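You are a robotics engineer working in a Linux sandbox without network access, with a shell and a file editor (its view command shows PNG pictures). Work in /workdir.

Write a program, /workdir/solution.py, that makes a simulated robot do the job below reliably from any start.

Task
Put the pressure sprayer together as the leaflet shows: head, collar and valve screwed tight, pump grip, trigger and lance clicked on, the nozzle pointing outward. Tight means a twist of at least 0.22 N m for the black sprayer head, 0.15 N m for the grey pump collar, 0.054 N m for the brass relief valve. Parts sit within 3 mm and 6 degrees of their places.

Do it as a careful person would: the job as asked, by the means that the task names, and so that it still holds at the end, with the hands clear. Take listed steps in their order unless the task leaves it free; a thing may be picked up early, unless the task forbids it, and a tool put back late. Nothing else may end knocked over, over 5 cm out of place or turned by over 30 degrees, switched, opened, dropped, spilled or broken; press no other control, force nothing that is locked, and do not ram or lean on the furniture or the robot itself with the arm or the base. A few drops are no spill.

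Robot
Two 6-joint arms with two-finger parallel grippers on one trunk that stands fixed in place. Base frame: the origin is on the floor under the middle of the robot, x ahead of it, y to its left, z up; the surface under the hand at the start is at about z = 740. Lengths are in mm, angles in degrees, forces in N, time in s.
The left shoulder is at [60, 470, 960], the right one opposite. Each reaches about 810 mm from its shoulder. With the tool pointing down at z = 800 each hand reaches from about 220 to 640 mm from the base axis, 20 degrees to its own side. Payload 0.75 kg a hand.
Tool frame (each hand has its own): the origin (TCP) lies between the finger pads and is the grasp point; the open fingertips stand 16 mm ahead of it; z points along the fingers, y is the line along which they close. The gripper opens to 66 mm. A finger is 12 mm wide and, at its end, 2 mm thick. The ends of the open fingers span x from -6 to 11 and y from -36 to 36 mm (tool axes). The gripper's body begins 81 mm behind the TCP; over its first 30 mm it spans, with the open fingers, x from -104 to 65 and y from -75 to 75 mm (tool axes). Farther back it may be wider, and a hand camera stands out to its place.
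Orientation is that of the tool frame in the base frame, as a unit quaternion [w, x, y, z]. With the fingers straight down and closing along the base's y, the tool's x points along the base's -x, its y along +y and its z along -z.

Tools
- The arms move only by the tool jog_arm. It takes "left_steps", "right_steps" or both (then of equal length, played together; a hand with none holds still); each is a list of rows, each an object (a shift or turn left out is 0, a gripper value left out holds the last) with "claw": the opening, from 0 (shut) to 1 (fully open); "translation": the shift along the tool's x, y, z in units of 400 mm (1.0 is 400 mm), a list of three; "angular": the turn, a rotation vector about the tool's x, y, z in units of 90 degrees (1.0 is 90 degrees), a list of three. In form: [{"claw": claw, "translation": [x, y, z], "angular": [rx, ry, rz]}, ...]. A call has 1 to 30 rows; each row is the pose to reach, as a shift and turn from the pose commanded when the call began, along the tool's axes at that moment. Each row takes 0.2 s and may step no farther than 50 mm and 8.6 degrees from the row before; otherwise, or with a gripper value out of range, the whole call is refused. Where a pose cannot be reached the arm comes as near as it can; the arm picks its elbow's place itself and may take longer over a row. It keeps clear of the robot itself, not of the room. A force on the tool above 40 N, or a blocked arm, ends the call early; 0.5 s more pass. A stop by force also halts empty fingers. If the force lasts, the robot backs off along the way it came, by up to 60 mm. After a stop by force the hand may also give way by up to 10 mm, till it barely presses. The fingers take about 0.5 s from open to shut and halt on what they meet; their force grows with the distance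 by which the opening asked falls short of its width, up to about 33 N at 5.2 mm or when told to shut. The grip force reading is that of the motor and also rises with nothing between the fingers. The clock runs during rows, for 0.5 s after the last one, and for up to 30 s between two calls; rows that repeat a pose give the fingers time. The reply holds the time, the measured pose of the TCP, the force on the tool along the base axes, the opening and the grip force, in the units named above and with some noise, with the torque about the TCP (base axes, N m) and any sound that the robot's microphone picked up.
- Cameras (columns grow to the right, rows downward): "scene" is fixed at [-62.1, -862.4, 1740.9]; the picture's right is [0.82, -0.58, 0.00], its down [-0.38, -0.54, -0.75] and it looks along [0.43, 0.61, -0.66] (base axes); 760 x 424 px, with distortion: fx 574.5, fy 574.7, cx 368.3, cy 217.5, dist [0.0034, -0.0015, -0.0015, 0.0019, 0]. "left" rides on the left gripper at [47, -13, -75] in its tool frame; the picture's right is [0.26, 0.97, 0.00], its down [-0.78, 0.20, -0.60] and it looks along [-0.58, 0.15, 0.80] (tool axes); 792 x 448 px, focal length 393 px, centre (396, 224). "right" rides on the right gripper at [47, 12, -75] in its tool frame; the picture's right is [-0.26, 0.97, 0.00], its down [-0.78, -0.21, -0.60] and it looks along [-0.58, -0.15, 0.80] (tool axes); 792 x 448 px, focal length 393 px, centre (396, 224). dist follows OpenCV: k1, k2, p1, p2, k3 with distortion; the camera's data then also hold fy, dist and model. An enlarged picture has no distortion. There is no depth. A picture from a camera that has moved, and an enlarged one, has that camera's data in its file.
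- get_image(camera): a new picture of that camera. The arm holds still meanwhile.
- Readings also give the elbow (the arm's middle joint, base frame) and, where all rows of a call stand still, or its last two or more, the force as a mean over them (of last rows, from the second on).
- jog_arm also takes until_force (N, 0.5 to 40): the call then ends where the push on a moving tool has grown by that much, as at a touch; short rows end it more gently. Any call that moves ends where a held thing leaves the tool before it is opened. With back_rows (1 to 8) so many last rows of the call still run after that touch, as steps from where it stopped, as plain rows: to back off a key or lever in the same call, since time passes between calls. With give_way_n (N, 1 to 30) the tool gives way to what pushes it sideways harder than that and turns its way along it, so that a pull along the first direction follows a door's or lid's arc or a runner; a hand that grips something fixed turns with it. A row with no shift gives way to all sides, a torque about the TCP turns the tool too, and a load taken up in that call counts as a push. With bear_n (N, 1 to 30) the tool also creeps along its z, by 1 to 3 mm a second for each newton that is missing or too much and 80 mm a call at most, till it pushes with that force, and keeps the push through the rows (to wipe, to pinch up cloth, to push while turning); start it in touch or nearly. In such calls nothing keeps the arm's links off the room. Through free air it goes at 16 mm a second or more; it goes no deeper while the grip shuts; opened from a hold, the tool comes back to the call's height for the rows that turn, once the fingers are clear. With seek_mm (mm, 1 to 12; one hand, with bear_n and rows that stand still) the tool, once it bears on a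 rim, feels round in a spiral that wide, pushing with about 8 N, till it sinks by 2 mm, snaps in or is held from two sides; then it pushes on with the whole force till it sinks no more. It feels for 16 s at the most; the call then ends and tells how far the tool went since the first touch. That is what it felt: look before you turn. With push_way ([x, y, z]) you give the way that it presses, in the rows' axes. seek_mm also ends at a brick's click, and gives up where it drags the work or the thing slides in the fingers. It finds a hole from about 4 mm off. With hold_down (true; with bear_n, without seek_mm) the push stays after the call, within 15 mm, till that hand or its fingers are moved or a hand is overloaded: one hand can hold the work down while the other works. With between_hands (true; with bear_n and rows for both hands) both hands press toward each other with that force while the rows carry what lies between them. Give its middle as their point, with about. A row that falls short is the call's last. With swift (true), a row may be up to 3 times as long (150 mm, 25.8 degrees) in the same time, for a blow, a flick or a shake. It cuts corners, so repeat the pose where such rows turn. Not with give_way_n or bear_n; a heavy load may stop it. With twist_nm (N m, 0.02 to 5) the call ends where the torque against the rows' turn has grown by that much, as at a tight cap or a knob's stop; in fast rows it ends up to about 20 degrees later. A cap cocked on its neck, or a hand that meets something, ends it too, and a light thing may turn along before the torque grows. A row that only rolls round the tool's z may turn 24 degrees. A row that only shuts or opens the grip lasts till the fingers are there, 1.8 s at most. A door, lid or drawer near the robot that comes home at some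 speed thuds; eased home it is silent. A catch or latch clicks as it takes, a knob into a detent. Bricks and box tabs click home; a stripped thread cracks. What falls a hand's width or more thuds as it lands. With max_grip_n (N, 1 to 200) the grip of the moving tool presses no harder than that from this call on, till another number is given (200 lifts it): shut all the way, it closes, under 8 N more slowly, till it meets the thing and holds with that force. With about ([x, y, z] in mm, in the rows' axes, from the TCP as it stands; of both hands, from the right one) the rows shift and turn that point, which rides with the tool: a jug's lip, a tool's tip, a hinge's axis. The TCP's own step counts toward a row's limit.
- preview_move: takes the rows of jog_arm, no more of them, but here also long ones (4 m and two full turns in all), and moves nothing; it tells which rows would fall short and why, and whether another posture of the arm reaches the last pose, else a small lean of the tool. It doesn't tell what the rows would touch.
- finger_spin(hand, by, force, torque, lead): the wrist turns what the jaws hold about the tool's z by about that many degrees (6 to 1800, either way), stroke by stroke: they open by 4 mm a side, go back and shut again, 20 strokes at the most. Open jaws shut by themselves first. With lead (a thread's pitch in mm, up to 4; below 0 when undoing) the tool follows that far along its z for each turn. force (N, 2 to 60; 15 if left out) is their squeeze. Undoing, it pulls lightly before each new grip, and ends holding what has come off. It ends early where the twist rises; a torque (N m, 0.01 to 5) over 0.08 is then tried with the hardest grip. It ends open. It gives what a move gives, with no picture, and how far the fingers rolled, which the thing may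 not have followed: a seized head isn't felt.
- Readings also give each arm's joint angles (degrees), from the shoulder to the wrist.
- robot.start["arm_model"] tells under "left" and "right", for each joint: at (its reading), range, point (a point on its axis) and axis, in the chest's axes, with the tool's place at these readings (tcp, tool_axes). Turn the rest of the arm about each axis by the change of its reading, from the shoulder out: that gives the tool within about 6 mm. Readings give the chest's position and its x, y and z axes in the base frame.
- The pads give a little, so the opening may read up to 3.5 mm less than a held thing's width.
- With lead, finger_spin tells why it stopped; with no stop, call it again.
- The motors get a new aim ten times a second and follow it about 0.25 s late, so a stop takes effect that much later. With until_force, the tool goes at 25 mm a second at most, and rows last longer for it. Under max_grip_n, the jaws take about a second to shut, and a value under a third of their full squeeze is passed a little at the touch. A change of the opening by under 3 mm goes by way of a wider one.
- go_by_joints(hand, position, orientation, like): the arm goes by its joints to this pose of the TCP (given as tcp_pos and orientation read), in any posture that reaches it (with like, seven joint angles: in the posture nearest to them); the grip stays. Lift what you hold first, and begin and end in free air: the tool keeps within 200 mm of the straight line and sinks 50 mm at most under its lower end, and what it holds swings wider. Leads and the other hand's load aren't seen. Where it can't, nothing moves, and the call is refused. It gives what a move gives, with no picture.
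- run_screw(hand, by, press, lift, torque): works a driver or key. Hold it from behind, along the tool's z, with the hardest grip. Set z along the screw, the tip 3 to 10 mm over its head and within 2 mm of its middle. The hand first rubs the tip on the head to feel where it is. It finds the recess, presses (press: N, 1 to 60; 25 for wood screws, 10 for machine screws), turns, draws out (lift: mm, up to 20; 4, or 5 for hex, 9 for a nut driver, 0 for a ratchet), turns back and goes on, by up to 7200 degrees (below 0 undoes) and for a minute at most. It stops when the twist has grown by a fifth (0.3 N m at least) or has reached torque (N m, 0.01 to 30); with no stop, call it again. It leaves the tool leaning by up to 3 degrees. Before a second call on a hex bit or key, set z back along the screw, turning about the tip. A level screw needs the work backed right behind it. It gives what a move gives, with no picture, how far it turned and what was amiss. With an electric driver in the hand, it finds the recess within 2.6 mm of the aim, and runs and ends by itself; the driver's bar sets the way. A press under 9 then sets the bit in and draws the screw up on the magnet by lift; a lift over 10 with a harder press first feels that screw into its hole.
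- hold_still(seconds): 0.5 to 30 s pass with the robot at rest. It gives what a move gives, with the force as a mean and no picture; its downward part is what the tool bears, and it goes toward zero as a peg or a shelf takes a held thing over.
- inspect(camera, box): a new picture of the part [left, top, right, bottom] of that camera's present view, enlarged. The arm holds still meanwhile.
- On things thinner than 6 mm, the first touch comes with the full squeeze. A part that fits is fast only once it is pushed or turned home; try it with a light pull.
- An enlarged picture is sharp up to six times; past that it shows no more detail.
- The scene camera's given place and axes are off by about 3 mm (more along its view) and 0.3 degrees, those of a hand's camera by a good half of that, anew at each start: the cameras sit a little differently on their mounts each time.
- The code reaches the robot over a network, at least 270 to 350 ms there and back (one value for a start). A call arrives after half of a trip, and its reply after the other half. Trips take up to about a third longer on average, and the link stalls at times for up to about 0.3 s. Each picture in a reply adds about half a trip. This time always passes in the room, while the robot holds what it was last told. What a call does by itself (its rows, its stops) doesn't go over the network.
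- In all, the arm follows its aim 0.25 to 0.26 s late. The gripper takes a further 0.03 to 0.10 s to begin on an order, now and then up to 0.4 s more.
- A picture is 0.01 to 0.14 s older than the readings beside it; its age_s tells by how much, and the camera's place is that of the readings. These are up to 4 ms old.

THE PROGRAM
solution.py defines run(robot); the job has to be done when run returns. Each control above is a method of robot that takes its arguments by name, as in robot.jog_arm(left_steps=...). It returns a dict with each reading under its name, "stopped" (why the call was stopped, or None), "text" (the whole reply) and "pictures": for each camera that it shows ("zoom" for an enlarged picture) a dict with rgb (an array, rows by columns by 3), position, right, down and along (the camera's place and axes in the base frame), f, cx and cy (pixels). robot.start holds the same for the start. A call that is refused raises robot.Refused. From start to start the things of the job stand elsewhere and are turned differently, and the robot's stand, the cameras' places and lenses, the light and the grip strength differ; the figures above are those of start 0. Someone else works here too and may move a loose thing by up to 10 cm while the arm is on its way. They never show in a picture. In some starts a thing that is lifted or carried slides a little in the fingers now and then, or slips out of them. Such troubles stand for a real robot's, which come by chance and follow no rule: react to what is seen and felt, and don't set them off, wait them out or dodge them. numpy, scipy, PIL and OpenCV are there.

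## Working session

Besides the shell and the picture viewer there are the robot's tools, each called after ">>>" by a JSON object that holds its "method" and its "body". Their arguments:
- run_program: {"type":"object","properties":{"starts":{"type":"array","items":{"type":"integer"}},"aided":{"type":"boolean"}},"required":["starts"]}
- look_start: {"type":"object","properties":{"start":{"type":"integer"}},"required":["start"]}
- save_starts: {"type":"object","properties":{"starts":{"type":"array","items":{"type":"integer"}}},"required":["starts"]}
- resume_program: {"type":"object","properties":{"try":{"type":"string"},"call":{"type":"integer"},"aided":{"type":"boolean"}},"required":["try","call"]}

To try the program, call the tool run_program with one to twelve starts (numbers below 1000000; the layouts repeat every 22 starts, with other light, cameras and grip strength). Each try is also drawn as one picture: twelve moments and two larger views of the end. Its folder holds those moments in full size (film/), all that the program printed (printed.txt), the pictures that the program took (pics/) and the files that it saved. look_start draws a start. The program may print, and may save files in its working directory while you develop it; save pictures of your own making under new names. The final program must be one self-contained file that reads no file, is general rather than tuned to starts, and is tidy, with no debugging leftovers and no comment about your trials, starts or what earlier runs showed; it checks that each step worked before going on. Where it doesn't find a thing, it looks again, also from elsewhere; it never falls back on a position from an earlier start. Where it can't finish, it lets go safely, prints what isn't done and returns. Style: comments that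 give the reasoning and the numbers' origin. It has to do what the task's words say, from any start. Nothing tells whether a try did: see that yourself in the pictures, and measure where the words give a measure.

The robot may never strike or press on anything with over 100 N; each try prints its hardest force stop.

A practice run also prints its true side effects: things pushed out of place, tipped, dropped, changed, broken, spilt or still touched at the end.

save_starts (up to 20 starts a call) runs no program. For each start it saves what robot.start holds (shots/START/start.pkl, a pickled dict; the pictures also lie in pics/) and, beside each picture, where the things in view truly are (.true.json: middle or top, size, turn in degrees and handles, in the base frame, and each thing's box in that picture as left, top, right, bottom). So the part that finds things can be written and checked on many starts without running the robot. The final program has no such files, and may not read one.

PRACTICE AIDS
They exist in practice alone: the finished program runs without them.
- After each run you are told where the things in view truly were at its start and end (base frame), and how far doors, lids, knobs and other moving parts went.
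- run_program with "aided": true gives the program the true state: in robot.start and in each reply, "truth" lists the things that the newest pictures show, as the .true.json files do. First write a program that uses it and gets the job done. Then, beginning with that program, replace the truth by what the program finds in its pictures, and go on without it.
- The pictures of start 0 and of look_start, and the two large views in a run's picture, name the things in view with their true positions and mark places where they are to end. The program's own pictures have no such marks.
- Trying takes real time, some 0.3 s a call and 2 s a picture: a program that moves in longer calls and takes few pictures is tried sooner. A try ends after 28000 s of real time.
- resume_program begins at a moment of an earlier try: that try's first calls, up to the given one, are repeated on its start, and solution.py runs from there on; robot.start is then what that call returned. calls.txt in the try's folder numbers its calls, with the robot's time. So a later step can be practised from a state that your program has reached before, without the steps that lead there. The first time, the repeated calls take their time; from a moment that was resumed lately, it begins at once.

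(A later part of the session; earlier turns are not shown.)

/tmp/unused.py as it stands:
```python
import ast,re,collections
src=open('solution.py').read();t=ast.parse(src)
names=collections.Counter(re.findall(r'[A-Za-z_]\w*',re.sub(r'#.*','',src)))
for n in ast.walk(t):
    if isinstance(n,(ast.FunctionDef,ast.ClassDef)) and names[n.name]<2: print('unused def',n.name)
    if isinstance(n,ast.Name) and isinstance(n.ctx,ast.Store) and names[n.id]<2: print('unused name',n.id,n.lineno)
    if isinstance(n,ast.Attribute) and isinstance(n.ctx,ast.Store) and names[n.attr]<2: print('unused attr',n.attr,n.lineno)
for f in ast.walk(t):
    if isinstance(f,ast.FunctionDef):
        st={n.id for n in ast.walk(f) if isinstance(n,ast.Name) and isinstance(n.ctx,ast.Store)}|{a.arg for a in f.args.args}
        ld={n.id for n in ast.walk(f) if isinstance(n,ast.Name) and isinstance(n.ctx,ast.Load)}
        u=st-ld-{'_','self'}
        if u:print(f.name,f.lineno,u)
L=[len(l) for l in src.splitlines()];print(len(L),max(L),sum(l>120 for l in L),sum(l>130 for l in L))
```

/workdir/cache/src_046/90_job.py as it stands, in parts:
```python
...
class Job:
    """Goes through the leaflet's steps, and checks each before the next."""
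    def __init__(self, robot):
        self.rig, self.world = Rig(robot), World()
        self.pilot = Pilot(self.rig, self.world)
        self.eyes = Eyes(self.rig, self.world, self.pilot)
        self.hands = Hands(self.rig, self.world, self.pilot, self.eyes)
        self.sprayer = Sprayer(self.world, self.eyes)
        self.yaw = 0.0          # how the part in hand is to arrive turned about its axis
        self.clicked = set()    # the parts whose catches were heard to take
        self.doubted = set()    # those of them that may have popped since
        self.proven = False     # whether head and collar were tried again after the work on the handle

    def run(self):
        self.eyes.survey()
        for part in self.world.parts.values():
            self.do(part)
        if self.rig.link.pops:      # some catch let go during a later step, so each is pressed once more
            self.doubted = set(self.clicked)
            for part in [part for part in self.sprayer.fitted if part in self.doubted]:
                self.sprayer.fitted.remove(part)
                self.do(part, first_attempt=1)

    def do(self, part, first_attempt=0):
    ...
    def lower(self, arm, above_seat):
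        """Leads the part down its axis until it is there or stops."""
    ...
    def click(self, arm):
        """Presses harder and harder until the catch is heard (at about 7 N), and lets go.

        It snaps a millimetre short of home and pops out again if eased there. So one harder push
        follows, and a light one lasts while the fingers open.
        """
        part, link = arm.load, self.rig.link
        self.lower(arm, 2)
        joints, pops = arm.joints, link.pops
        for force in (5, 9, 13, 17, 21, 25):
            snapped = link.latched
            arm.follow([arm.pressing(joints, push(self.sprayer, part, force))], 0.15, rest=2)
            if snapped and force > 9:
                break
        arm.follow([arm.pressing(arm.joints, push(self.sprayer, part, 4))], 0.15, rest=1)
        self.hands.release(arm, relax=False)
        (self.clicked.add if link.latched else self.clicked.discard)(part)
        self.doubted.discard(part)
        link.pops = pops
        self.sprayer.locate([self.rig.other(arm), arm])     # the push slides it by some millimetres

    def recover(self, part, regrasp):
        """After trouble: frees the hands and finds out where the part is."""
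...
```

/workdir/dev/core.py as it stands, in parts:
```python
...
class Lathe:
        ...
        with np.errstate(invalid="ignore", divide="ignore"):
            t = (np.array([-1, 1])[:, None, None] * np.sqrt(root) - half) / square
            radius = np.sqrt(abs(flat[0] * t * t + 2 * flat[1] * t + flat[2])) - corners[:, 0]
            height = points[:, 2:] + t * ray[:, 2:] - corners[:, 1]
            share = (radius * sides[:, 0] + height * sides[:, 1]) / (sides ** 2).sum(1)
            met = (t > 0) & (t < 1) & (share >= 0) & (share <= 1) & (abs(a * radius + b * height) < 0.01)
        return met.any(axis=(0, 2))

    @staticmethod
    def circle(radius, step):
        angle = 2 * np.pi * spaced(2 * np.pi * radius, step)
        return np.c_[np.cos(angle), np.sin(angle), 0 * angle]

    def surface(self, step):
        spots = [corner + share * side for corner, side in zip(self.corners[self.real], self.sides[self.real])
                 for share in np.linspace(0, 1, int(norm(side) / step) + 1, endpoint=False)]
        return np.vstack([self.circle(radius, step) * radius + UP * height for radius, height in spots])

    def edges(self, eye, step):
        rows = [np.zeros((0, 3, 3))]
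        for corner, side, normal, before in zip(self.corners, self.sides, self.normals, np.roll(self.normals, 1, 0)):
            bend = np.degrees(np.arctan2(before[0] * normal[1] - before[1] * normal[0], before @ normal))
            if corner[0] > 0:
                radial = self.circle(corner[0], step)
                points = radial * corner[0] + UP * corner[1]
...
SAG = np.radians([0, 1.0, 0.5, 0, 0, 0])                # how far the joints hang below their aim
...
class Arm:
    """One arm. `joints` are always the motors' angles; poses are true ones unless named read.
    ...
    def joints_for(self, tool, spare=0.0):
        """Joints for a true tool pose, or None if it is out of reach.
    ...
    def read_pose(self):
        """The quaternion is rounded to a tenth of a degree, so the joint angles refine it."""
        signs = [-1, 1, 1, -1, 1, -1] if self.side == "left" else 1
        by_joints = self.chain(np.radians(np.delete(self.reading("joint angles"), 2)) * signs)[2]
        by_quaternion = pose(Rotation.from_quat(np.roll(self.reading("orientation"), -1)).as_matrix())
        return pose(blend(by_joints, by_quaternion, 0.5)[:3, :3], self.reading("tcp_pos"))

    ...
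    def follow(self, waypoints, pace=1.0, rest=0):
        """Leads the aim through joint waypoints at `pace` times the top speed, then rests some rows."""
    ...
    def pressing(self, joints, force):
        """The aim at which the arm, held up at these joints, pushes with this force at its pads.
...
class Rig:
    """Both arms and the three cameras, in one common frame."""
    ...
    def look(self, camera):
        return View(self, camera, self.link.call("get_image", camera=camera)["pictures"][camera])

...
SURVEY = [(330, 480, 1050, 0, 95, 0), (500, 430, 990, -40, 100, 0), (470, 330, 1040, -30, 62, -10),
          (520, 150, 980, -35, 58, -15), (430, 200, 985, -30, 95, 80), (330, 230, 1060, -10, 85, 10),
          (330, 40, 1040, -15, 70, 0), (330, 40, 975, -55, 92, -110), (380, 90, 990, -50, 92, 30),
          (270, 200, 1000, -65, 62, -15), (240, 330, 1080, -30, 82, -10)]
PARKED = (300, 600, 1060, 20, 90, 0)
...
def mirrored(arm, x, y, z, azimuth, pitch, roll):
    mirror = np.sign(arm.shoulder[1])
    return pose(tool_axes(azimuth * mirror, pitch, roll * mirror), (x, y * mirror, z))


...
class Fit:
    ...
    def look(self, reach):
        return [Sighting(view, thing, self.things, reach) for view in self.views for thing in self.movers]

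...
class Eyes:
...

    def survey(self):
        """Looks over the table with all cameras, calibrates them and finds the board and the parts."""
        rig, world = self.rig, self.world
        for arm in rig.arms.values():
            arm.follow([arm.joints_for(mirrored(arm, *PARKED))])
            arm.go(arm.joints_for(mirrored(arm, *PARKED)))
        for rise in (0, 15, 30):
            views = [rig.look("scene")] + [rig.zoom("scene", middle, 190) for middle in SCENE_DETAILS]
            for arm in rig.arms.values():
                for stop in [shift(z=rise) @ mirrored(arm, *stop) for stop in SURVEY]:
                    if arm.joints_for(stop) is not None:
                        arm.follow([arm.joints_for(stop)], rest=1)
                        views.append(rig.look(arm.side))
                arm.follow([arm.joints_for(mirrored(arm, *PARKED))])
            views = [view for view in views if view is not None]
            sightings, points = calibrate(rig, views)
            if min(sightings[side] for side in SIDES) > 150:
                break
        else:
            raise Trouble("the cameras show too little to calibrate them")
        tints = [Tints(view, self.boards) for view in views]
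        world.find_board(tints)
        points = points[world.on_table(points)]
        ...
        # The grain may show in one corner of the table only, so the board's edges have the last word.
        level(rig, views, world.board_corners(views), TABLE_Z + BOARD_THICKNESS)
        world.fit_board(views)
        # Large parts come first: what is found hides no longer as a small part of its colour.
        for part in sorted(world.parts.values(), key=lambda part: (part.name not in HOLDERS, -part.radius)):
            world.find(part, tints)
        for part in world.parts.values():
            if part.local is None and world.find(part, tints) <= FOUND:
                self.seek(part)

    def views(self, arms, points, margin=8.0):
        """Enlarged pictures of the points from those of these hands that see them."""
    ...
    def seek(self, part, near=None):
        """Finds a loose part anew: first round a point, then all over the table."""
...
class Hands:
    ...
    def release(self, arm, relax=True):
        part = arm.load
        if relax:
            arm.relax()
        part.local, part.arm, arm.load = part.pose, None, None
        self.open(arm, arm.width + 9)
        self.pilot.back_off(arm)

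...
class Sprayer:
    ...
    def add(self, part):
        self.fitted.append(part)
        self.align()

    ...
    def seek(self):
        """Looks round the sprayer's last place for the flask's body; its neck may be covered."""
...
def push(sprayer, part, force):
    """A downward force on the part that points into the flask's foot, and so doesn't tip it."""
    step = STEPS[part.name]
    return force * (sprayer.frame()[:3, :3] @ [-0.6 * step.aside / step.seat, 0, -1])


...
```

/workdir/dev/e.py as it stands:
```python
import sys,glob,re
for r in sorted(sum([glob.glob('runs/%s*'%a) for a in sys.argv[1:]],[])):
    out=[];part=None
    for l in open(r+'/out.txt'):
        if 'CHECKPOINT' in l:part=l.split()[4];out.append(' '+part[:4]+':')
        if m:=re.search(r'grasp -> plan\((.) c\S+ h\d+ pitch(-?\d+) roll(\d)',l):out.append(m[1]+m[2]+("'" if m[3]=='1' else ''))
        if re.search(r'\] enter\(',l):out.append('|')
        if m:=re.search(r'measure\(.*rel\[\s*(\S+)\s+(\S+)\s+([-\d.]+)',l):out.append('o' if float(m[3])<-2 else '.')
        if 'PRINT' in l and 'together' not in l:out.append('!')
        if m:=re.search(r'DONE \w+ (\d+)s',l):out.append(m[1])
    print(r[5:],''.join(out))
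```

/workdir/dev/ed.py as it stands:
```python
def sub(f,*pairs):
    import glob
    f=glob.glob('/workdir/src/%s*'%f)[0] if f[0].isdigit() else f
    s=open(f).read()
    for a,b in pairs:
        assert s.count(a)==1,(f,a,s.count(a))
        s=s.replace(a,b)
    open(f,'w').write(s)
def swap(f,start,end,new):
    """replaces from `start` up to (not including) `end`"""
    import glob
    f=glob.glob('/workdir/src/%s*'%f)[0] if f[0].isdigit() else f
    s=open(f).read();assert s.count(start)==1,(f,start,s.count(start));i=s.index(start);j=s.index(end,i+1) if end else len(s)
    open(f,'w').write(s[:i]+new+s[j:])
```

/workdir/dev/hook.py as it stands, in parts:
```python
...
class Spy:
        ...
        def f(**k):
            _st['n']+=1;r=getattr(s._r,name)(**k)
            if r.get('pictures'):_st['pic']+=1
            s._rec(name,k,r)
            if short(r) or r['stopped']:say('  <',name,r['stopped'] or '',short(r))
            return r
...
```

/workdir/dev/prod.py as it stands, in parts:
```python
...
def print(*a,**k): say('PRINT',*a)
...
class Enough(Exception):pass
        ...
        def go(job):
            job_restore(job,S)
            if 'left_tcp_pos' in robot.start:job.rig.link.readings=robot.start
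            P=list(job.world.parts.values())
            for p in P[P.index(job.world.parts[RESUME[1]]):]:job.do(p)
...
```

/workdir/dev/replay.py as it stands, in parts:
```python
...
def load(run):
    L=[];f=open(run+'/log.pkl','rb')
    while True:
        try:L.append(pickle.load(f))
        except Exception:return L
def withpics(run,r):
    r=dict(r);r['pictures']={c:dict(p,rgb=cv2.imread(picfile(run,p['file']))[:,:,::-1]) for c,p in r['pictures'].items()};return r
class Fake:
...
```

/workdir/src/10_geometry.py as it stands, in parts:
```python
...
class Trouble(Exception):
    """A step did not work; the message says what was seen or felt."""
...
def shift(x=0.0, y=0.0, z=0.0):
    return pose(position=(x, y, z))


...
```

```bash
cd /workdir; ./py dev/e.py 050; grep -H PRINT runs/050*/out.txt | grep -v together | cut -c10-190
```

```text
050_start191  flas:l60'94 stra:l70'|.o66 seal:l90...106 head:l80|.o|...o295 barr:l60!l60|.o.o158 rod:r60|.o75 coll:l70|.o|...o265 grip:r70'|.o95 valv:r70|.o415 trig:r80|.o83 lanc:r90|.o219
050_start192  flas:l60'110 stra:l40'|.o75 seal:l90...118 head:l80|.o|.o274 barr:l60|.o92 rod:r60|.o90 coll:r60|.o|.o223 grip:r80|.o84 valv:r90|.o412 trig:r70|.o85 lanc:r80|.....o192
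050_start193  flas:l60'68 stra:l30'|.o72 seal:l90...82 head:l70|...o|.o268 barr:l60'|.o68 rod:r50|.o78 coll:r60|.o|...o235 grip:r40|.o74 valv:r70|.o462 trig:r80|o..o123 lanc:r70|...o206
050_start194  flas:l60'86 stra:l90|.o67 seal:l90...93 head:l60|.o|.o237 barr:l40'|.o73 rod:r60|.o78 coll:r70|.o|...o226 grip:r50|.o73 valv:r50|.o407 trig:r80|.o148 lanc:r80|.o196
050_start195  flas:r60'72 stra:l90|.o75 seal:l90...93 head:l80|...........o|.o378 barr:l40'|.o.o.o109 rod:r60|.o74 coll:r70|.o|.o224 grip:r70|.o86 valv:r70|.o492 trig:r80|.o58 lanc:r80|.o189
050_start196  flas:r60'69 stra:l40'|.o79 seal:l90...108 head:l80|...o|...o269 barr:l60|.o79 rod:r60|.o79 coll:r80|.o|.....o242 grip:r80|.o73 valv:r45!|.o459 trig:r50|.o67 lanc:r90|.o186
050_start197  flas:l60'87 stra:l90|.o59 seal:l70'...94 head:l35'|.o|.o232 barr:l60'|.o67 rod:r50|.o72 coll:r60|.o|.......o312 grip:r60|.o99 valv:l70|.o408 trig:r40|.o114 lanc:r75|.o192
050_start198  flas:l60'72 stra:r35'|.o68 seal:l90...107 head:l80|.o|.o217 barr:l50|.o60 rod:r60|.o93 coll:r50|.o|.......o305 grip:r70|.o81 valv:r70|.o475 trig:r80|.o84 lanc:r80|...o227
050_start199  flas:l60'75 stra:l90|.o69 seal:l90...108 head:l80|.o|.o261 barr:l60'|.o78 rod:r60|.o73 coll:l70|.o|.o226 grip:r80|.o98 valv:r70|.o469 trig:r50|.o64 lanc:r80|.o204
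050_start200  flas:r6073 stra:l90|.o64 seal:l90...93 head:r40|.o|.o270 barr:l50|.o80 rod:r50|.o66 coll:r60|.o|.....o287 grip:r60|.o!l80!l80!l80!l80!l80!!
050_start201  flas:r6067 stra:l60|.o77 seal:l90...81 head:l70|.....o|.o278 barr:l60|.o62 rod:r60|.o90 coll:r80|.o|.o253 grip:r80|.o108 valv:r60|.o501 trig:r80|.o85 lanc:r80|.o151
050_start206  flas:r60'79 stra:l50'|.o70 seal:l90...90 head:l70|.o|.o237 barr:l50|.o72 rod:r60|.o77 coll:r70|.o|.o197 grip:l45|.o92 valv:r70|.o460 trig:r80|.o64 lanc:r90|.o189
start191/out.txt:[377 p1238 676s] PRINT barrel: the right arm was stopped in row 1 (left hand): the held thing left the tool; the commanded pose is now the measured one
start196/out.txt:[672 p1913 1147s] PRINT valve: there is no free way for the right arm
start200/out.txt:[626 p1794 1098s] PRINT grip: the right arm fell short of a pose
start200/out.txt:[663 p1862 1156s] PRINT grip: the grip is not home
start200/out.txt:[701 p1915 1211s] PRINT grip: the grip is not home
start200/out.txt:[736 p1971 1260s] PRINT grip: the grip is not home
start200/out.txt:[771 p2017 1308s] PRINT grip: the grip is not home
start200/out.txt:[809 p2065 1360s] PRINT grip: the grip is not home
start200/out.txt:[809 p2065 1360s] PRINT Stopped, because the grip would not go on in 6 attempts. Not done: grip, valve, trigger, lance.
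```

```bash
cd /workdir; awk '/CHECKPOINT grip/{f=1} f' runs/050_start200/out.txt | cut -c1-190 | head -90
```

```text
[579 p1710 1018s] CHECKPOINT grip call 579
[579 p1711 1018s] plans plan(r c0.8 h20 pitch60 roll0 yaw60) plan(r c0.8 h20 pitch60 roll0 yaw75) cpu1
[579 p1711 1018s] grasp(grip)
[581 p1714 1023s] .fit() -> [grip] grip q0.77 d[ 1.2 -0.6 -0.3] r[0.2 0.2 0. ] r 
[582 p1715 1025s] .settle(R) -> 1.27  
[583 p1716 1025s] .fit() -> [grip] grip q0.76 d[0.1 0.2 0.2] r[-0.2 -0.   0. ] r 
[584 p1717 1027s] .settle(R) -> 0.35  
[585 p1718 1028s] .settle(R) -> 0.57  
[587 p1719 1032s] grasp -> plan(r c0.8 h20 pitch60 roll0 yaw60) w35.8 q[ 29.  34. 104. -44.  41. 107.] 
[588 p1720 1034s] hold_over(R)
[589 p1722 1034s] .fit() -> [grip] grip q0.74 d[1.1 0.5 1.1] r[ 0.7 -1.  -0. ] r 
[592 p1736 1051s] .watch(L 220 20 [grip]) ->  az-22 el24 d225 
[594 p1738 1051s] ..fit() -> [head] head q0.71 d[ 0.1 -0.8 -0.3] r[-0.   0.   0.2] lr 
[594 p1738 1051s] .locate([L,R]) ->  [290.4 101.4 739.7] y46 true [287.0, 104.0, 815.0] y-126 t0 true [274.0, 91.0, 907.0] y46 t0 
[596 p1741 1051s] .fit() -> [grip] grip q0.66 d[-0.2  0.3  0.1] r[-0.3  0.4 -0. ] rl 
[596 p1741 1051s] enter(R 229 rod)
[600 p1751 1062s] ..watch(L 220 20 [grip]) ->  az-83 el12 d221 
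[601 p1753 1062s] ..fit() -> [grip,rod] grip q0.64 d[-0.3  0.3  0.2] r[ 0.5 -0.5 -0. ] rod q0.63 d[0.7 0.3 0.4] r[-0.1  0.2 -0. ] rll 
[601 p1753 1062s] .measure(R 229 rod sides=2) ->  rel[ 0.9 -1.9  4. ] tilt0.7 
[611 p1762 1076s] .settle(R tries=25) -> 0.53 miss[-0.4 -0.3  0.3] 0.8deg 
[617 p1775 1084s] ..watch(L 220 20 [grip]) ->  az-141 el23 d223 
[618 p1778 1084s] ..fit() -> [grip,rod] grip q0.65 d[ 0.1 -0.1 -0.1] r[-0.1 -0.2 -0. ] rod q0.58 d[-0.1 -0.2  0. ] r[ 0.2 -0.1 -0. ] rll 
[618 p1778 1084s] .measure(R 229 rod) ->  rel[ 0.3 -0.1 -5.1] tilt0.8 
[618 p1778 1084s] click(R)
[620 p1783 1088s] .lower(R 2) ->  off[-0.1 -0.4  2.1] tilt0.2 yaw60 
[621 p1786 1090s]   < jog_arm  heard: snap
[624 p1792 1095s] .release(R relax=False)
[625 p1794 1097s]   < jog_arm  right hand out of reach, approached as far as the arm can: row 1 (row 1: the arm can't take that pose from this posture; short by 0.0 mm and 3.0 degrees)
[626 p1794 1098s] .!! release(R relax=False) Trouble the right arm fell short of a pose
[626 p1794 1098s] PRINT grip: the right arm fell short of a pose
[626 p1794 1098s] recover(grip regrasp=False)
[634 p1800 1109s] .is_on_sprayer(grip)
[635 p1802 1111s] ..watch(L 260 ignore=[grip]) ->  az-142 el23 d260 
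[636 p1804 1114s] ..watch(R 260 ignore=[grip]) ->  az113 el21 d257 
[638 p1808 1114s] ...fit() -> [head] head q0.66 d[-0.6  0.2  0.5] r[-0.   0.  -1.1] lr 
[638 p1808 1114s] ..locate([L,R]) ->  [290.1 101.  740.5] y45 true [287.0, 103.0, 815.0] y-127 t0 true [274.0, 91.0, 907.0] y45 t0 
[640 p1815 1114s] ...search(grip) -> 0.72 grip q0.72 d[ 1.4 -0.9  0.1] r[ 0.2 -0.7  0. ] lr 
[640 p1816 1114s] ...fit() -> [grip,head] grip q0.72 d[ 0.1 -0.1  0.1] r[-0.  -0.1  0. ] head q0.66 d[-0.7 -0.1 -0.1] r[-0.   0.  -0.1] lr 
[640 p1816 1114s] ..look_at(grip [L,R]) -> True off[-0.1 -0.1  0.2] tilt0.8 yaw61 true [287.0, 103.0, 969.0] y-177 t0 
[640 p1816 1114s] .is_on_sprayer -> True  cpu2
[640 p1823 1114s] plans plan(l c0.4 h20 pitch80 roll0 yaw0) plan(l c0.4 h20 pitch80 roll0 yaw0) cpu1
[640 p1823 1114s] grasp(grip)
[643 p1830 1129s] .fit() -> [grip] grip q0.82 d[-0.4 -1.3 -1.1] r[ 0.2 -0.4 -0. ] l 
[644 p1831 1132s] .settle(L) -> 0.99  
[645 p1832 1132s] .fit() -> [grip] grip q0.82 d[-0.2  0.1  0.1] r[ 0.2 -0.3 -0. ] l 
[648 p1834 1136s] .settle(L) -> 0.96  
[649 p1835 1137s] .settle(L) -> 0.88  
[651 p1838 1140s] grasp -> plan(l c0.4 h20 pitch80 roll0 yaw0) w36.5 q[-59.  11.  92.   5.  70. -18.] 
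[651 p1838 1140s] click(L)
[651 p1838 1140s] .lower(L 2) ->  off[ 0.7 -1.  -0.7] tilt1.5 yaw61 
[658 p1855 1152s] .release(L relax=False)
[662 p1859 1156s] ..fit() -> [head] head q0.71 d[ 1.2 -0.5 -0.1] r[0.  0.  0.2] l 
[662 p1859 1156s] .locate([R,L]) ->  [290.8 101.  739.9] y45 true [287.0, 104.0, 815.0] y-127 t0 true [274.0, 91.0, 907.0] y45 t0 
[663 p1862 1156s] .search(grip) -> 0.80 grip q0.80 d[-0.8  0.3 -1.6] r[ 1.  -1.5 -0. ] l 
[663 p1862 1156s] .fit() -> [grip,head] grip q0.80 d[-0. -0. -0.] r[ 0.1 -0.1 -0. ] head q0.70 d[-0.1  0.  -0.1] r[0. 0. 0.] l 
[663 p1862 1156s] look_at(grip [R,L]) -> True off[-0.5  0.   0. ] tilt2.0 yaw61 true [287.0, 103.0, 970.0] y-177 t0 
[663 p1862 1156s] PRINT grip: the grip is not home
[663 p1862 1156s] recover(grip regrasp=True)
[670 p1867 1168s] .is_on_sprayer(grip)
[671 p1868 1170s] ..watch(L 260 ignore=[grip]) ->  az-52 el23 d262 
[672 p1871 1175s] ..watch(R 260 ignore=[grip]) ->  az53 el22 d265 
[674 p1873 1175s] ...fit() -> [head] head q0.70 d[0.  0.3 0.6] r[ 0. -0.  0.] lr 
[674 p1873 1175s] ..locate([L,R]) ->  [290.5 101.1 740.6] y45 true [287.0, 104.0, 815.0] y-127 t0 true [274.0, 91.0, 907.0] y45 t0 
[676 p1878 1175s] ...search(grip) -> 0.61 grip q0.61 d[0.4 0.3 1. ] r[-1.2  1.9  0. ] lr 
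[676 p1878 1175s] ...fit() -> [grip,head] grip q0.61 d[0. 0. 0.] r[-0.  0. -0.] head q0.75 d[ 0.  -0.1 -0.1] r[ 0.   0.  -0.2] lr 
[676 p1878 1175s] ..look_at(grip [L,R]) -> True off[-0.6 -0.3  0.2] tilt0.3 yaw61 true [287.0, 103.0, 970.0] y-177 t0 
[676 p1878 1175s] .is_on_sprayer -> True  cpu2
[676 p1881 1175s] plans plan(l c0.4 h20 pitch80 roll0 yaw0) plan(l c0.4 h20 pitch80 roll0 yaw0) cpu1
[676 p1881 1175s] grasp(grip)
[678 p1884 1182s] .fit() -> [grip] grip q0.80 d[-0.4 -0.4 -1. ] r[ 0.5 -0.8 -0. ] l 
[679 p1884 1185s] .settle(L) -> 0.83  
[680 p1885 1185s] .fit() -> [grip] grip q0.81 d[ 0.1 -0.1 -0.1] r[ 0.6 -0.6 -0. ] l 
[684 p1888 1190s] .settle(L) -> 1.01  
[685 p1888 1192s] .settle(L) -> 1.03  
[687 p1890 1195s] grasp -> plan(l c0.4 h20 pitch80 roll0 yaw0) w36.5 q[-59.  11.  92.   5.  70. -18.] 
[687 p1890 1195s] click(L)
[687 p1890 1195s] .lower(L 2) ->  off[-0.4 -0.4 -0.8] tilt1.4 yaw61 
[694 p1904 1206s] .release(L relax=False)
[699 p1909 1211s] ..fit() -> [head] head q0.63 d[0.4 0.7 0.5] r[0.  0.  0.2] rl 
[699 p1910 1211s] .locate([R,L]) ->  [290.3 101.9 740.5] y45 true [287.0, 104.0, 815.0] y-127 t0 true [274.0, 91.0, 907.0] y45 t0 
[701 p1914 1211s] .search(grip) -> 0.68 grip q0.68 d[-0.2  0.5  0.1] r[ 0.4 -0.6 -0. ] rl 
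[701 p1915 1211s] .fit() -> [grip,head] grip q0.68 d[-0.1  0.1  0. ] r[ 0. -0. -0.] head q0.69 d[-0.1  0.4 -0.1] r[ 0.  0. -0.] rl 
[701 p1915 1211s] look_at(grip [R,L]) -> True off[-0.6 -0.1  0.2] tilt0.8 yaw61 true [287.0, 104.0, 970.0] y-177 t0 
[701 p1915 1211s] PRINT grip: the grip is not home
[701 p1915 1211s] recover(grip regrasp=False)
[708 p1921 1224s] .is_on_sprayer(grip)
[709 p1922 1226s] ..watch(L 260 ignore=[grip]) ->  az-53 el23 d262 
[710 p1923 1228s] ..watch(R 260 ignore=[grip]) ->  az53 el22 d264 
[712 p1925 1228s] ...fit() -> [head] head q0.70 d[-0.3 -0.9  0.8] r[ 0.  -0.   0.1] lr 
[712 p1925 1228s] ..locate([L,R]) ->  [290.4 101.3 740.8] y45 true [287.0, 104.0, 815.0] y-127 t0 true [274.0, 91.0, 907.0] y45 t0 
```

```bash
cd /workdir && sed -n 111,290p src/30_arm.py
```

```text
    def foot(self, errors):
        return shift(*self.shoulder) @ twist_pose(errors[12:]) @ shift(*-self.shoulder)

    def tool_at(self, joints, errors=None):
        errors = self.errors if errors is None else errors
        return self.foot(errors) @ self.chain(joints + errors[:6])[2]

    def camera_at(self, joints, errors=None):
        errors = self.errors if errors is None else errors
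        return self.tool_at(joints, errors) @ self.mount @ twist_pose(errors[6:12])

    def fingers(self, joints, *widths):
        """The fingers as a solid in the base frame."""
        return Placed(hand_shape(*widths)[0], self.tool_at(joints))

    def bulk(self, joints):
        """The rest of the arm."""
        elbow, wrist, _ = self.chain(joints + self.errors[:6])
        return Union(Placed(PALM, self.tool_at(joints)), *[Placed(LIMB, pose(swing(UP, unit(end - start)), start))
                                                           for start, end in ((self.shoulder, elbow), (elbow, wrist))])

    def body(self, joints, width):
        return Union(self.fingers(joints, width), self.bulk(joints))

    def joints_for(self, tool, spare=0.0):
        """Joints for a true tool pose, or None if it is out of reach.

        `spare` (degrees) is kept from the limits, the stretched elbow and the straight wrist.
        """
        joints = self.solve(inverse(self.foot(self.errors)) @ tool)
        if joints is None:
            return None
        joints = joints - self.errors[:6]
        low, high = self.limits.T + np.radians(2 + spare) * np.array([[1], [-1]])
        low[2], low[4] = CRANK + np.radians(8 + 2.5 * spare), np.radians(9 + 2 * spare)
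        high[1] = self.limits[1, 1] - np.radians(0.7 + 0.3 * spare)      # the farthest parts need all of the shoulder
        return joints if np.all((low < joints) & (joints < high)) else None

    def reading(self, name):
        return self.link.readings[f"{self.side}_{name}"]

    def read_pose(self):
        """The quaternion is rounded to a tenth of a degree, so the joint angles refine it."""
        signs = [-1, 1, 1, -1, 1, -1] if self.side == "left" else 1
        by_joints = self.chain(np.radians(np.delete(self.reading("joint angles"), 2)) * signs)[2]
        by_quaternion = pose(Rotation.from_quat(np.roll(self.reading("orientation"), -1)).as_matrix())
        return pose(blend(by_joints, by_quaternion, 0.5)[:3, :3], self.reading("tcp_pos"))

    @property
    def joints(self):
        return self.solve(self.read_pose())

    @property
    def tool(self):
        return self.tool_at(self.joints)

    @property
    def width(self):
        return self.reading("grip_width")

    @property
    def touching(self):
        """In free air the joints' friction reads as up to 5 N upwards, and as up to 19 N in all."""
        return self.reading("force")[2] > 7.5 or norm(self.reading("force")) > 23

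    def picture_joints(self, picture):
        given = camera_frame(picture)
        read = pose(self.picture_bias[0] @ given[:3, :3], given[:3, 3] + self.picture_bias[1])
        return self.solve(read @ inverse(self.mount))

    def go(self, joints):
        """One move by the robot's own planner. It leaves the commanded pose exactly known."""
        aim = self.chain(joints)[2]
        self.link.call("go_by_joints", hand=self.side, position=aim[:3, 3].tolist(), like=self.reading("joint angles"),
                       orientation=np.roll(Rotation.from_matrix(aim[:3, :3]).as_quat(), 1).tolist())
        self.aim, self.slack = aim, np.zeros(6)

    def send(self, aims, openings=None, **options):
        """Commands these read poses, one row each."""
        rows = list(zip(aims, openings or itertools.repeat(self.opening)))
        for first in range(0, len(rows), ROWS_PER_CALL):
            batch, steps = rows[first:first + ROWS_PER_CALL], []
            for aim, opening in batch:
                twist = pose_twist(inverse(self.aim) @ aim)
                steps.append({"angular": (twist[:3] / (np.pi / 2)).tolist(), "translation": (twist[3:] / 400).tolist(),
                              "claw": float(opening / FULL_OPENING)})
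            reply = self.link.call("jog_arm", **{self.side + "_steps": steps}, **options)
            self.aim, self.opening = batch[-1]
            if reply["stopped"]:
                self.aim, self.slack = self.read_pose(), np.zeros(6)
                raise Trouble(f"the {self.side} arm was {reply['stopped']}")
            if "out of reach" in reply["text"]:     # the call ended at some row, so the aim is unknown
                self.aim = self.read_pose()
                self.go(self.joints - SAG)
                raise Trouble(f"the {self.side} arm fell short of a pose")

    def follow(self, waypoints, pace=1.0, rest=0):
        """Leads the aim through joint waypoints at `pace` times the top speed, then rests some rows."""
        aims, previous = [self.aim], self.solve(self.aim)
        for joints in waypoints:
            count = 1
            while True:
                steps = [aims[-1]] + [self.chain(previous + (joints - previous) * (i + 1) / count)[2]
                                      for i in range(count)]
                twists = np.array([pose_twist(inverse(a) @ b) for a, b in zip(steps, steps[1:])])
                excess = max(norm(twists[:, 3:]).max() / ROW_MM,
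                             np.degrees(norm(twists[:, :3]).max()) / ROW_DEGREES) / pace
                if excess <= 1:
                    break
                count = int(np.ceil(count * excess))
            aims += steps[1:]
            self.slack, previous = np.clip(self.slack + joints - previous, -STICTION, STICTION), joints
        self.send(aims[1:] + aims[-1:] * rest)

    def nudge(self, change):
        """Turns the joints by `change`; the aim of one that reverses first crosses its friction band."""
        take_up = np.where(change == 0, 0, np.sign(change) * STICTION - self.slack)
        begun = self.solve(self.aim) + take_up
        small = abs(change).max() < np.radians(1)
        self.follow([begun + change] if small else [begun, begun + change], 0.3, rest=1)

    def miss(self, target, point, joints):
        """The twist (base axes) that would bring this point of the tool to where `target` has it."""
        tool = self.tool_at(joints)
        return np.r_[turn_vector(target[:3, :3] @ tool[:3, :3].T), carry(target, point) - carry(tool, point)]

    def step_towards(self, target, point, tolerance):
        """Each joint that moves adds scatter, so this takes as few as will do, the wrist's first."""
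        joints = self.joints
        miss = self.miss(target, point, joints) / tolerance
        slopes = np.transpose([miss - self.miss(target, point, joints + step) / tolerance
                               for step in 1e-4 * np.eye(6)]) / 1e-4
        for used in ([3], [4], [1], [3, 4], [1, 4], [3, 4, 5], [1, 3, 4, 5],
                     [0, 1, 3, 4, 5], [1, 2, 3, 4, 5], [0, 1, 2, 3, 4, 5]):
            change = np.zeros(6)
            change[used] = np.linalg.lstsq(slopes[:, used], miss, rcond=None)[0]
            if norm(miss - slopes @ change) < 0.6:
                break
        return change

    def settle(self, target, tolerance, point=PADS, tries=8):
        """Tries to bring a point of the tool within `tolerance` (a spread) of the target.

        The joints stick and slip, so each try lands some 0.9 mm off at random. It doesn't
        push on against what it touches. Returns how many mm are left.
        """
        touches = 0
        for tried in itertools.count():
            if self.touching:
                touches += 1
                self.relax()
            miss = self.miss(target, point, self.joints)
            left = norm(miss / tolerance)
            if left < 1 or tried == tries or touches * norm(miss[3:]) > 4:
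                return norm(miss[3:])
            self.nudge(self.step_towards(target, point, tolerance) * (1.0 if left > 8 else 0.7))

    def sink(self, depth):
        """Lowers the tool by the shoulder alone, which shakes the other joints least."""
        self.nudge(np.eye(6)[1] * depth / norm((self.tool[:3, 3] - self.shoulder)[:2]))

    def set_fingers(self, opening, rows=2, **options):
        self.opening = float(np.clip(opening, 0, FULL_OPENING))
        self.send([self.aim] * rows, **options)

    def pressing(self, joints, force):
        """The aim at which the arm, held up at these joints, pushes with this force at its pads.

        The force readings are lost in the joints' friction, but the joints are good springs.
        """
        pads = np.array([carry(self.tool_at(joints + step), PADS) for step in 1e-4 * np.eye(7, 6)])
        lead = (pads[:6] - pads[6]) / 1e-4 @ force / STIFFNESS
        return joints - SAG + lead + np.clip(lead, -STICTION, STICTION)

    def relax(self):
        """Takes the aim to where the arm stands, so that it pushes on nothing."""
        self.follow([self.joints - SAG], 0.3)
        self.slack = np.zeros(6)
```

```bash
cd /workdir && cat > /tmp/a.py <<'E'
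from replay import *
L=load('runs/050_start200')
rig=Rig(Fake(withpics('runs/050_start200',L[0][2])));a=rig.arms['right'];print(np.degrees(a.limits).T)
for i in range(616,629):
    n,k,r=L[i]
    if 'right_joint angles' in r and n!='inspect':
        st=k.get('right_steps',[{}])
        print(i,n,len(st),np.array(r['right_joint angles']),np.array(r['right_force']),r['right_grip_width'],'|',np.array(st[-1].get('angular',0))*90,np.array(st[-1].get('translation',0))*400,st[-1].get('claw'))
print(L[625][2]['text'][:600])
E
./py /tmp/a.py; grep -c "out of reach" runs/0[45]*/out.txt | grep -v ":0"
```

```text
[[-175. -104.    2. -175. -105. -175.]
 [ 175.   70.  178.  175.  126.  175.]]
617 jog_arm 1 [69.6 35.3  0.  55.9 -4.7 59.6  8.2] [-2.3 -9.1 -1.7] 35.8 | 0 0 None
619 jog_arm 4 [69.3 35.4  0.  57.2 -3.6 57.8  7.8] [ 4.  13.6  1.9] 35.8 | [-0.74 -1.23  0.58] [-1.92 -5.99 -4.74] 0.0
620 jog_arm 3 [69.3 34.8  0.  58.6 -3.8 57.1  8. ] [ 2.   7.8 -0.4] 35.8 | [-0.03  0.21 -0.52] [3.17 4.89 0.14] 0.0
621 jog_arm 7 [69.4 34.8  0.  58.7 -3.6 57.3  8. ] [2.  5.5 8.7] 35.8 | [0.43 4.13 0.11] [20.92 -1.32 24.59] 0.0
622 jog_arm 4 [69.4 34.8  0.  58.7 -3.7 57.3  8. ] [ 1.1  2.  12. ] 35.8 | [ 0.12  1.57 -0.  ] [ 7.39 -0.25  6.87] 0.0
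623 jog_arm 4 [69.4 34.8  0.  58.6 -3.7 57.9  8. ] [ 2.6  7.4 18. ] 35.8 | [ 0.15  1.57 -0.02] [ 7.28 -0.35  6.89] 0.0
624 jog_arm 5 [69.4 34.7  0.  58.6 -3.7 58.   8. ] [-0.6 -3.4  6.9] 35.8 | [-0.35 -2.92 -0.  ] [-14.06   0.86 -17.19] 0.0
625 jog_arm 3 [69.4 34.7  0.  58.5 -3.7 58.4  8. ] [-2.2 -6.6 -1. ] 44.8 | [0. 0. 0.] [0. 0. 0.] 0.6787878787878787
626 go_by_joints 1 [69.4 34.7  0.  58.5 -3.8 58.4  8. ] [2.  5.6 1.7] 44.8 | 0 0 None
627 hold_still 1 [69.4 34.7  0.  58.5 -3.8 58.4  8. ] [2.3 1.7 1.6] 44.8 | 0 0 None
628 jog_arm 1 [69.4 34.7  0.  58.5 -3.8 58.4  8. ] [1.3 2.2 0.8] 44.8 | 0 0 None
t: 1096.8
left_tcp_pos: [382.8, 179.2, 1032.9]
left_orientation: [0.053, 0.906, 0.263, -0.327]
left_force: [-3.9, 2.2, -0.8]
left_mean force: [-4.04, 2.25, -0.52]
left_moment: [-0.02, -0.01, 0.09]
left_grip_width: 65.6
left_grasp_force: 0.1
left_joint angles: [28.6, 28.7, 0.0, 62.4, 32.7, 110.7, -113.3]
left_elbow: [231.9, 376.2, 1194.9]
right_tcp_pos: [286.7, 101.2, 980.4]
right_orientation: [0.211, -0.503, 0.828, 0.129]
right_force: [-2.2, -6.6, -1.0]
right_mean force: [-2.29, -6.49, -2.18]
right_moment: [0.08, 0.04, 0.04]
right_grip_width: 44.8
right_grasp_force: 0.0
right_joint angles: [69
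runs/050_start200/out.txt:1
```

```bash
cd /workdir && awk '/CHECKPOINT barrel/{f=1} f' runs/050_start191/out.txt | grep -v settle | cut -c1-190 | head -36; echo; awk '/CHECKPOINT valve/{f=1} f' runs/050_start196/out.txt | grep -v "settle\|fit()" | cut -c1-170 | grep -B8 -A8 "no free way" | head -24
```

```text
[362 p1218 652s] CHECKPOINT barrel call 362
[362 p1221 652s] plans plan(l c1.1 h116 pitch60 roll0 yaw180) plan(l c1.2 h116 pitch60 roll0 yaw195) cpu3
[362 p1221 652s] grasp(barrel)
[364 p1224 656s] .fit() -> [barrel] barrel q0.75 d[ 0.4 -1.   0.7] r[-0.3 -0.  -0. ] l 
[368 p1228 661s] .fit() -> [barrel] barrel q0.73 d[-0.1 -0.4 -0.3] r[-0.2 -0.1 -0. ] l 
[374 p1232 671s] grasp -> plan(l c1.1 h116 pitch60 roll0 yaw180) w30.4 q[-38.  23. 104. -39.  42.  79.] 
[375 p1234 673s] hold_over(L)
[376 p1235 673s] .fit() ->  barrel q0.30 d[ 0.1 -1.5  0. ] r[ 3.4  2.1 -0. ] l 
[376 p1236 673s] .search(barrel) -> 0.00 barrel q0.25 d[-0.2 -1.1  0.2] r[-0.3  2.7 -0. ] l 
[377 p1238 676s]   < jog_arm stopped in row 1 (left hand): the held thing left the tool; the commanded pose is now the measured one stopped in row 1 (left hand): the held thing left the tool
[377 p1238 676s] .!! watch(R 280 20 ignore=[barrel]) Trouble the right arm was stopped in row 1 (left hand): the held thing left the tool; the commanded pose is now the measured one
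[377 p1238 676s] PRINT barrel: the right arm was stopped in row 1 (left hand): the held thing left the tool; the commanded pose is now the measured one
[377 p1238 676s] recover(barrel regrasp=False)
[385 p1244 688s] .is_on_sprayer(barrel)
[386 p1246 690s] ..watch(L 260 ignore=[barrel]) ->  az-98 el21 d258 
[387 p1248 693s] ..watch(R 260 ignore=[barrel]) ->  az143 el23 d263 
[389 p1251 693s] ...fit() -> [head] head q0.70 d[ 0.4 -0.5  0.5] r[0.  0.  0.4] lr 
[389 p1251 693s] ..locate([L,R]) ->  [282.8 -44.  740.5] y-151 true [280.0, -43.0, 815.0] y-179 t0 true [296.0, -34.0, 907.0] y-150 t0 
[391 p1255 693s] ...search(barrel) -> 0.00 barrel q0.31 d[ 0.4 -2.  -4. ] r[ 1.4  0.  -0. ] lr 
[391 p1255 693s] ..look_at(barrel [L,R]) -> False off[-158.4  -92.9  -40.9] tilt0.2 yaw150 true [377.0, 107.0, 799.0] y49 t0 
[391 p1255 693s] .is_on_sprayer -> False  cpu2
[391 p1255 693s] .confirm(barrel)
[392 p1256 699s] ..watch(L 292.39 45 [barrel]) ->  az-95 el43 d293 
[394 p1259 703s] ..watch(L 292.39 45 [barrel]) ->  az-21 el44 d293 
[395 p1261 703s] ..search(barrel) -> 0.00 barrel q0.32 d[5.6 9.  2.2] r[-0.3  0.8  0. ] ll 
[395 p1261 703s] .confirm -> False  
[395 p1261 703s] .seek(barrel)
[396 p1263 706s] ..watch(L 300 55) ->  az-19 el55 d303 
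[398 p1266 710s] ..watch(L 300 55) ->  az-92 el56 d302 
[400 p1272 710s] ..find(barrel least=0.26) -> 0.56  
[400 p1272 710s] ..confirm(barrel)
[401 p1274 715s] ...watch(L 292.39 45 [barrel]) ->  az-81 el44 d290 
[403 p1277 718s] ...watch(L 292.39 45 [barrel]) ->  az-140 el44 d291 
[404 p1278 718s] ...search(barrel) -> 0.74 barrel q0.74 d[-1.4  0.4  0.8] r[-0.3  1.   0. ] ll 
[404 p1278 718s] ..confirm -> True  
[404 p1278 718s] .seek ->  [380.8 105.7 799.9] t0 true [377.0, 107.0, 799.0] y49 t0 cpu3

[657 p1752 1080s] CHECKPOINT valve call 657
[657 p1796 1080s] face(valve) ->  y160 cpu16
[657 p1822 1080s] plans plan(r c1.6 h16 pitch45 roll0 yaw-120) plan(r c1.7 h16 pitch50 roll0 yaw-120) cpu6
[657 p1822 1080s] grasp(valve)
[659 p1851 1119s] .travel(R) ->   cpu3
[669 p1859 1131s] grasp -> plan(r c1.6 h16 pitch45 roll0 yaw-120) w14.5 q[ 46.  66.  45.  51.  50. -82.] cpu4
[670 p1861 1133s] hold_over(R)
[672 p1913 1147s] .!! travel(R) NoWay there is no free way for the right arm
[672 p1913 1147s] PRINT valve: there is no free way for the right arm
[672 p1913 1147s] recover(valve regrasp=False)
[679 p1926 1170s] .watch(L 330 ignore=[flask,strainer,seal,head,barrel,rod,collar,grip]) ->  az-68 el23 d332 
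[680 p1927 1170s] .locate([L,R]) ->  [292.3 -42.7 739.6] y160 true [294.0, -40.0, 815.0] y-177 t0 true [311.0, -46.0, 907.0] y160 t0 
[680 p1927 1170s] hold_over(R)
[682 p1945 1182s] .travel(R) ->   cpu5
[683 p1947 1185s] .watch(L 220 20 [valve]) ->  az-112 el22 d223 
[685 p1951 1185s] .locate([L,R]) ->  [291.8 -42.1 739.8] y160 true [294.0, -40.0, 815.0] y-177 t0 true [311.0, -46.0, 907.0] y160 t0 
[687 p1954 1185s] enter(R 182 head)
```

```bash
cd /workdir && cat > /tmp/e1.py <<'E'
from ed import *
swap('90','''        part, link = arm.load, self.rig.link
''','''        self.doubted.discard(part)
''','''        part, link = arm.load, self.rig.link
        pops = link.pops
        self.doubted.add(part)
        try:
            self.lower(arm, 2)
            joints = arm.joints
            for force in (5, 9, 13, 17, 21, 25):
                snapped = link.latched
                arm.follow([arm.pressing(joints, push(self.sprayer, part, force))], 0.15, rest=2)
                if snapped and force > 9:
                    break
            arm.follow([arm.pressing(arm.joints, push(self.sprayer, part, 4))], 0.15, rest=1)
            self.hands.release(arm, relax=False)
        finally:        # a catch that has taken won't sound again
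            (self.clicked.add if link.latched else self.clicked.discard)(part)
''')
sub('90',('''        for part in self.world.parts.values():
            self.do(part)
''','''        for part in self.world.parts.values():
            self.do(part, first_attempt=int(part.local is None))
'''),
('# those of them that may have popped since','# those that have to be pressed again, as they may not hold'))
sub('70',('''    def survey(self):
''','''    @staticmethod
    def sweep(arm, tool):
        """A move high over the table. It may end early without harm, since pictures are placed by the readings."""
        if arm.joints_for(tool) is not None:
            with contextlib.suppress(Trouble):
                arm.follow([arm.joints_for(tool)], rest=1)

    def survey(self):
'''),
('''            arm.follow([arm.joints_for(mirrored(arm, *PARKED))])
            arm.go(''','''            self.sweep(arm, mirrored(arm, *PARKED))
            arm.go('''),
('''                for stop in [shift(z=rise) @ mirrored(arm, *stop) for stop in SURVEY]:
                    if arm.joints_for(stop) is not None:
                        arm.follow([arm.joints_for(stop)], rest=1)
                        views.append(rig.look(arm.side))
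                arm.follow([arm.joints_for(mirrored(arm, *PARKED))])
''','''                for stop in SURVEY:
                    self.sweep(arm, shift(z=rise) @ mirrored(arm, *stop))
                    views.append(rig.look(arm.side))
                self.sweep(arm, mirrored(arm, *PARKED))
'''),
('''                self.seek(part)

    def views''','''                with contextlib.suppress(Trouble):      # then it is looked for again in its turn
                    self.seek(part)

    def views'''))
E
./py /tmp/e1.py; grep -n "def click" -A30 src/90_job.py; cat > dev/x_fuzz.py <<'E'
# practice only: ends a move early at random places, as an 'out of reach' reply does
_fz={'seen':set(),'rng':None,'count':{}, 'part':'survey'}
_send=Arm.send;_do3=Job.do
def _do4(s,part,**k):_fz['part']=part.name;return _do3(s,part,**k)
Job.do=_do4
def _send2(arm,aims,openings=None,**k):
    rng=_fz['rng']=_fz['rng'] or np.random.default_rng(int(abs(np.sum(arm.picture_bias[1]))*1e7))
    S=[(f.name,f.lineno) for f in traceback.extract_stack()[:-1] if f.name not in('g','<module>','run','_do2','_do4','do','fit_on')]
    key=(_fz['part'],tuple(S));new=key not in _fz['seen'];_fz['seen'].add(key);n=_fz['count'].get(_fz['part'],0)
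    if not new or n>=2 or rng.uniform()>(1/22 if n==0 else 1/70):return _send(arm,aims,openings,**k)
    m=int(rng.integers(1,len(aims)+1));aims=list(aims)
    _send(arm,aims[:m],openings and list(openings)[:m],**k)
    if openings:arm.opening=list(openings)[min(len(aims),(m+29)//30*30)-1]
    arm.aim=arm.read_pose();arm.go(arm.joints-SAG)
    raise Trouble('injected %d/%d at '%(m,len(aims))+'>'.join(n for n,l in S if n not in('follow','nudge','main','_run_code')))
Arm.send=_send2
E
./build dev/prod.py dev/x_fuzz.py; python3 /tmp/unused.py | head
```

```text
296:    def click(self, arm):
297-        """Presses harder and harder until the catch is heard (at about 7 N), and lets go.
298-
299-        It snaps a millimetre short of home and pops out again if eased there. So one harder push
300-        follows, and a light one lasts while the fingers open.
301-        """
302-        part, link = arm.load, self.rig.link
303-        pops = link.pops
304-        self.doubted.add(part)
305-        try:
306-            self.lower(arm, 2)
307-            joints = arm.joints
308-            for force in (5, 9, 13, 17, 21, 25):
309-                snapped = link.latched
310-                arm.follow([arm.pressing(joints, push(self.sprayer, part, force))], 0.15, rest=2)
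311-                if snapped and force > 9:
312-                    break
313-            arm.follow([arm.pressing(arm.joints, push(self.sprayer, part, 4))], 0.15, rest=1)
314-            self.hands.release(arm, relax=False)
315-        finally:        # a catch that has taken won't sound again
316-            (self.clicked.add if link.latched else self.clicked.discard)(part)
317-        self.doubted.discard(part)
318-        link.pops = pops
319-        self.sprayer.locate([self.rig.other(arm), arm])     # the push slides it by some millimetres
320-
321-    def recover(self, part, regrasp):
322-        """After trouble: frees the hands and finds out where the part is."""
323-        sprayer = self.sprayer
324-        self.rig.link.call("hold_still", seconds=1.5)       # what fell comes to rest
325-        for arm in self.rig.arms.values():
326-            if arm.load not in (None, part):                # it was being taken out of the way
unused def tsay
unused def __getattr__
wshot 2978 {'h'}
_settled 2995 {'r', 'tries'}
_send2 3041 {'l'}
hides 285 {'eye'}
surface 288 {'step'}
edges 291 {'eye'}
_rec 2861 {'s'}
3051 295 39 33
```

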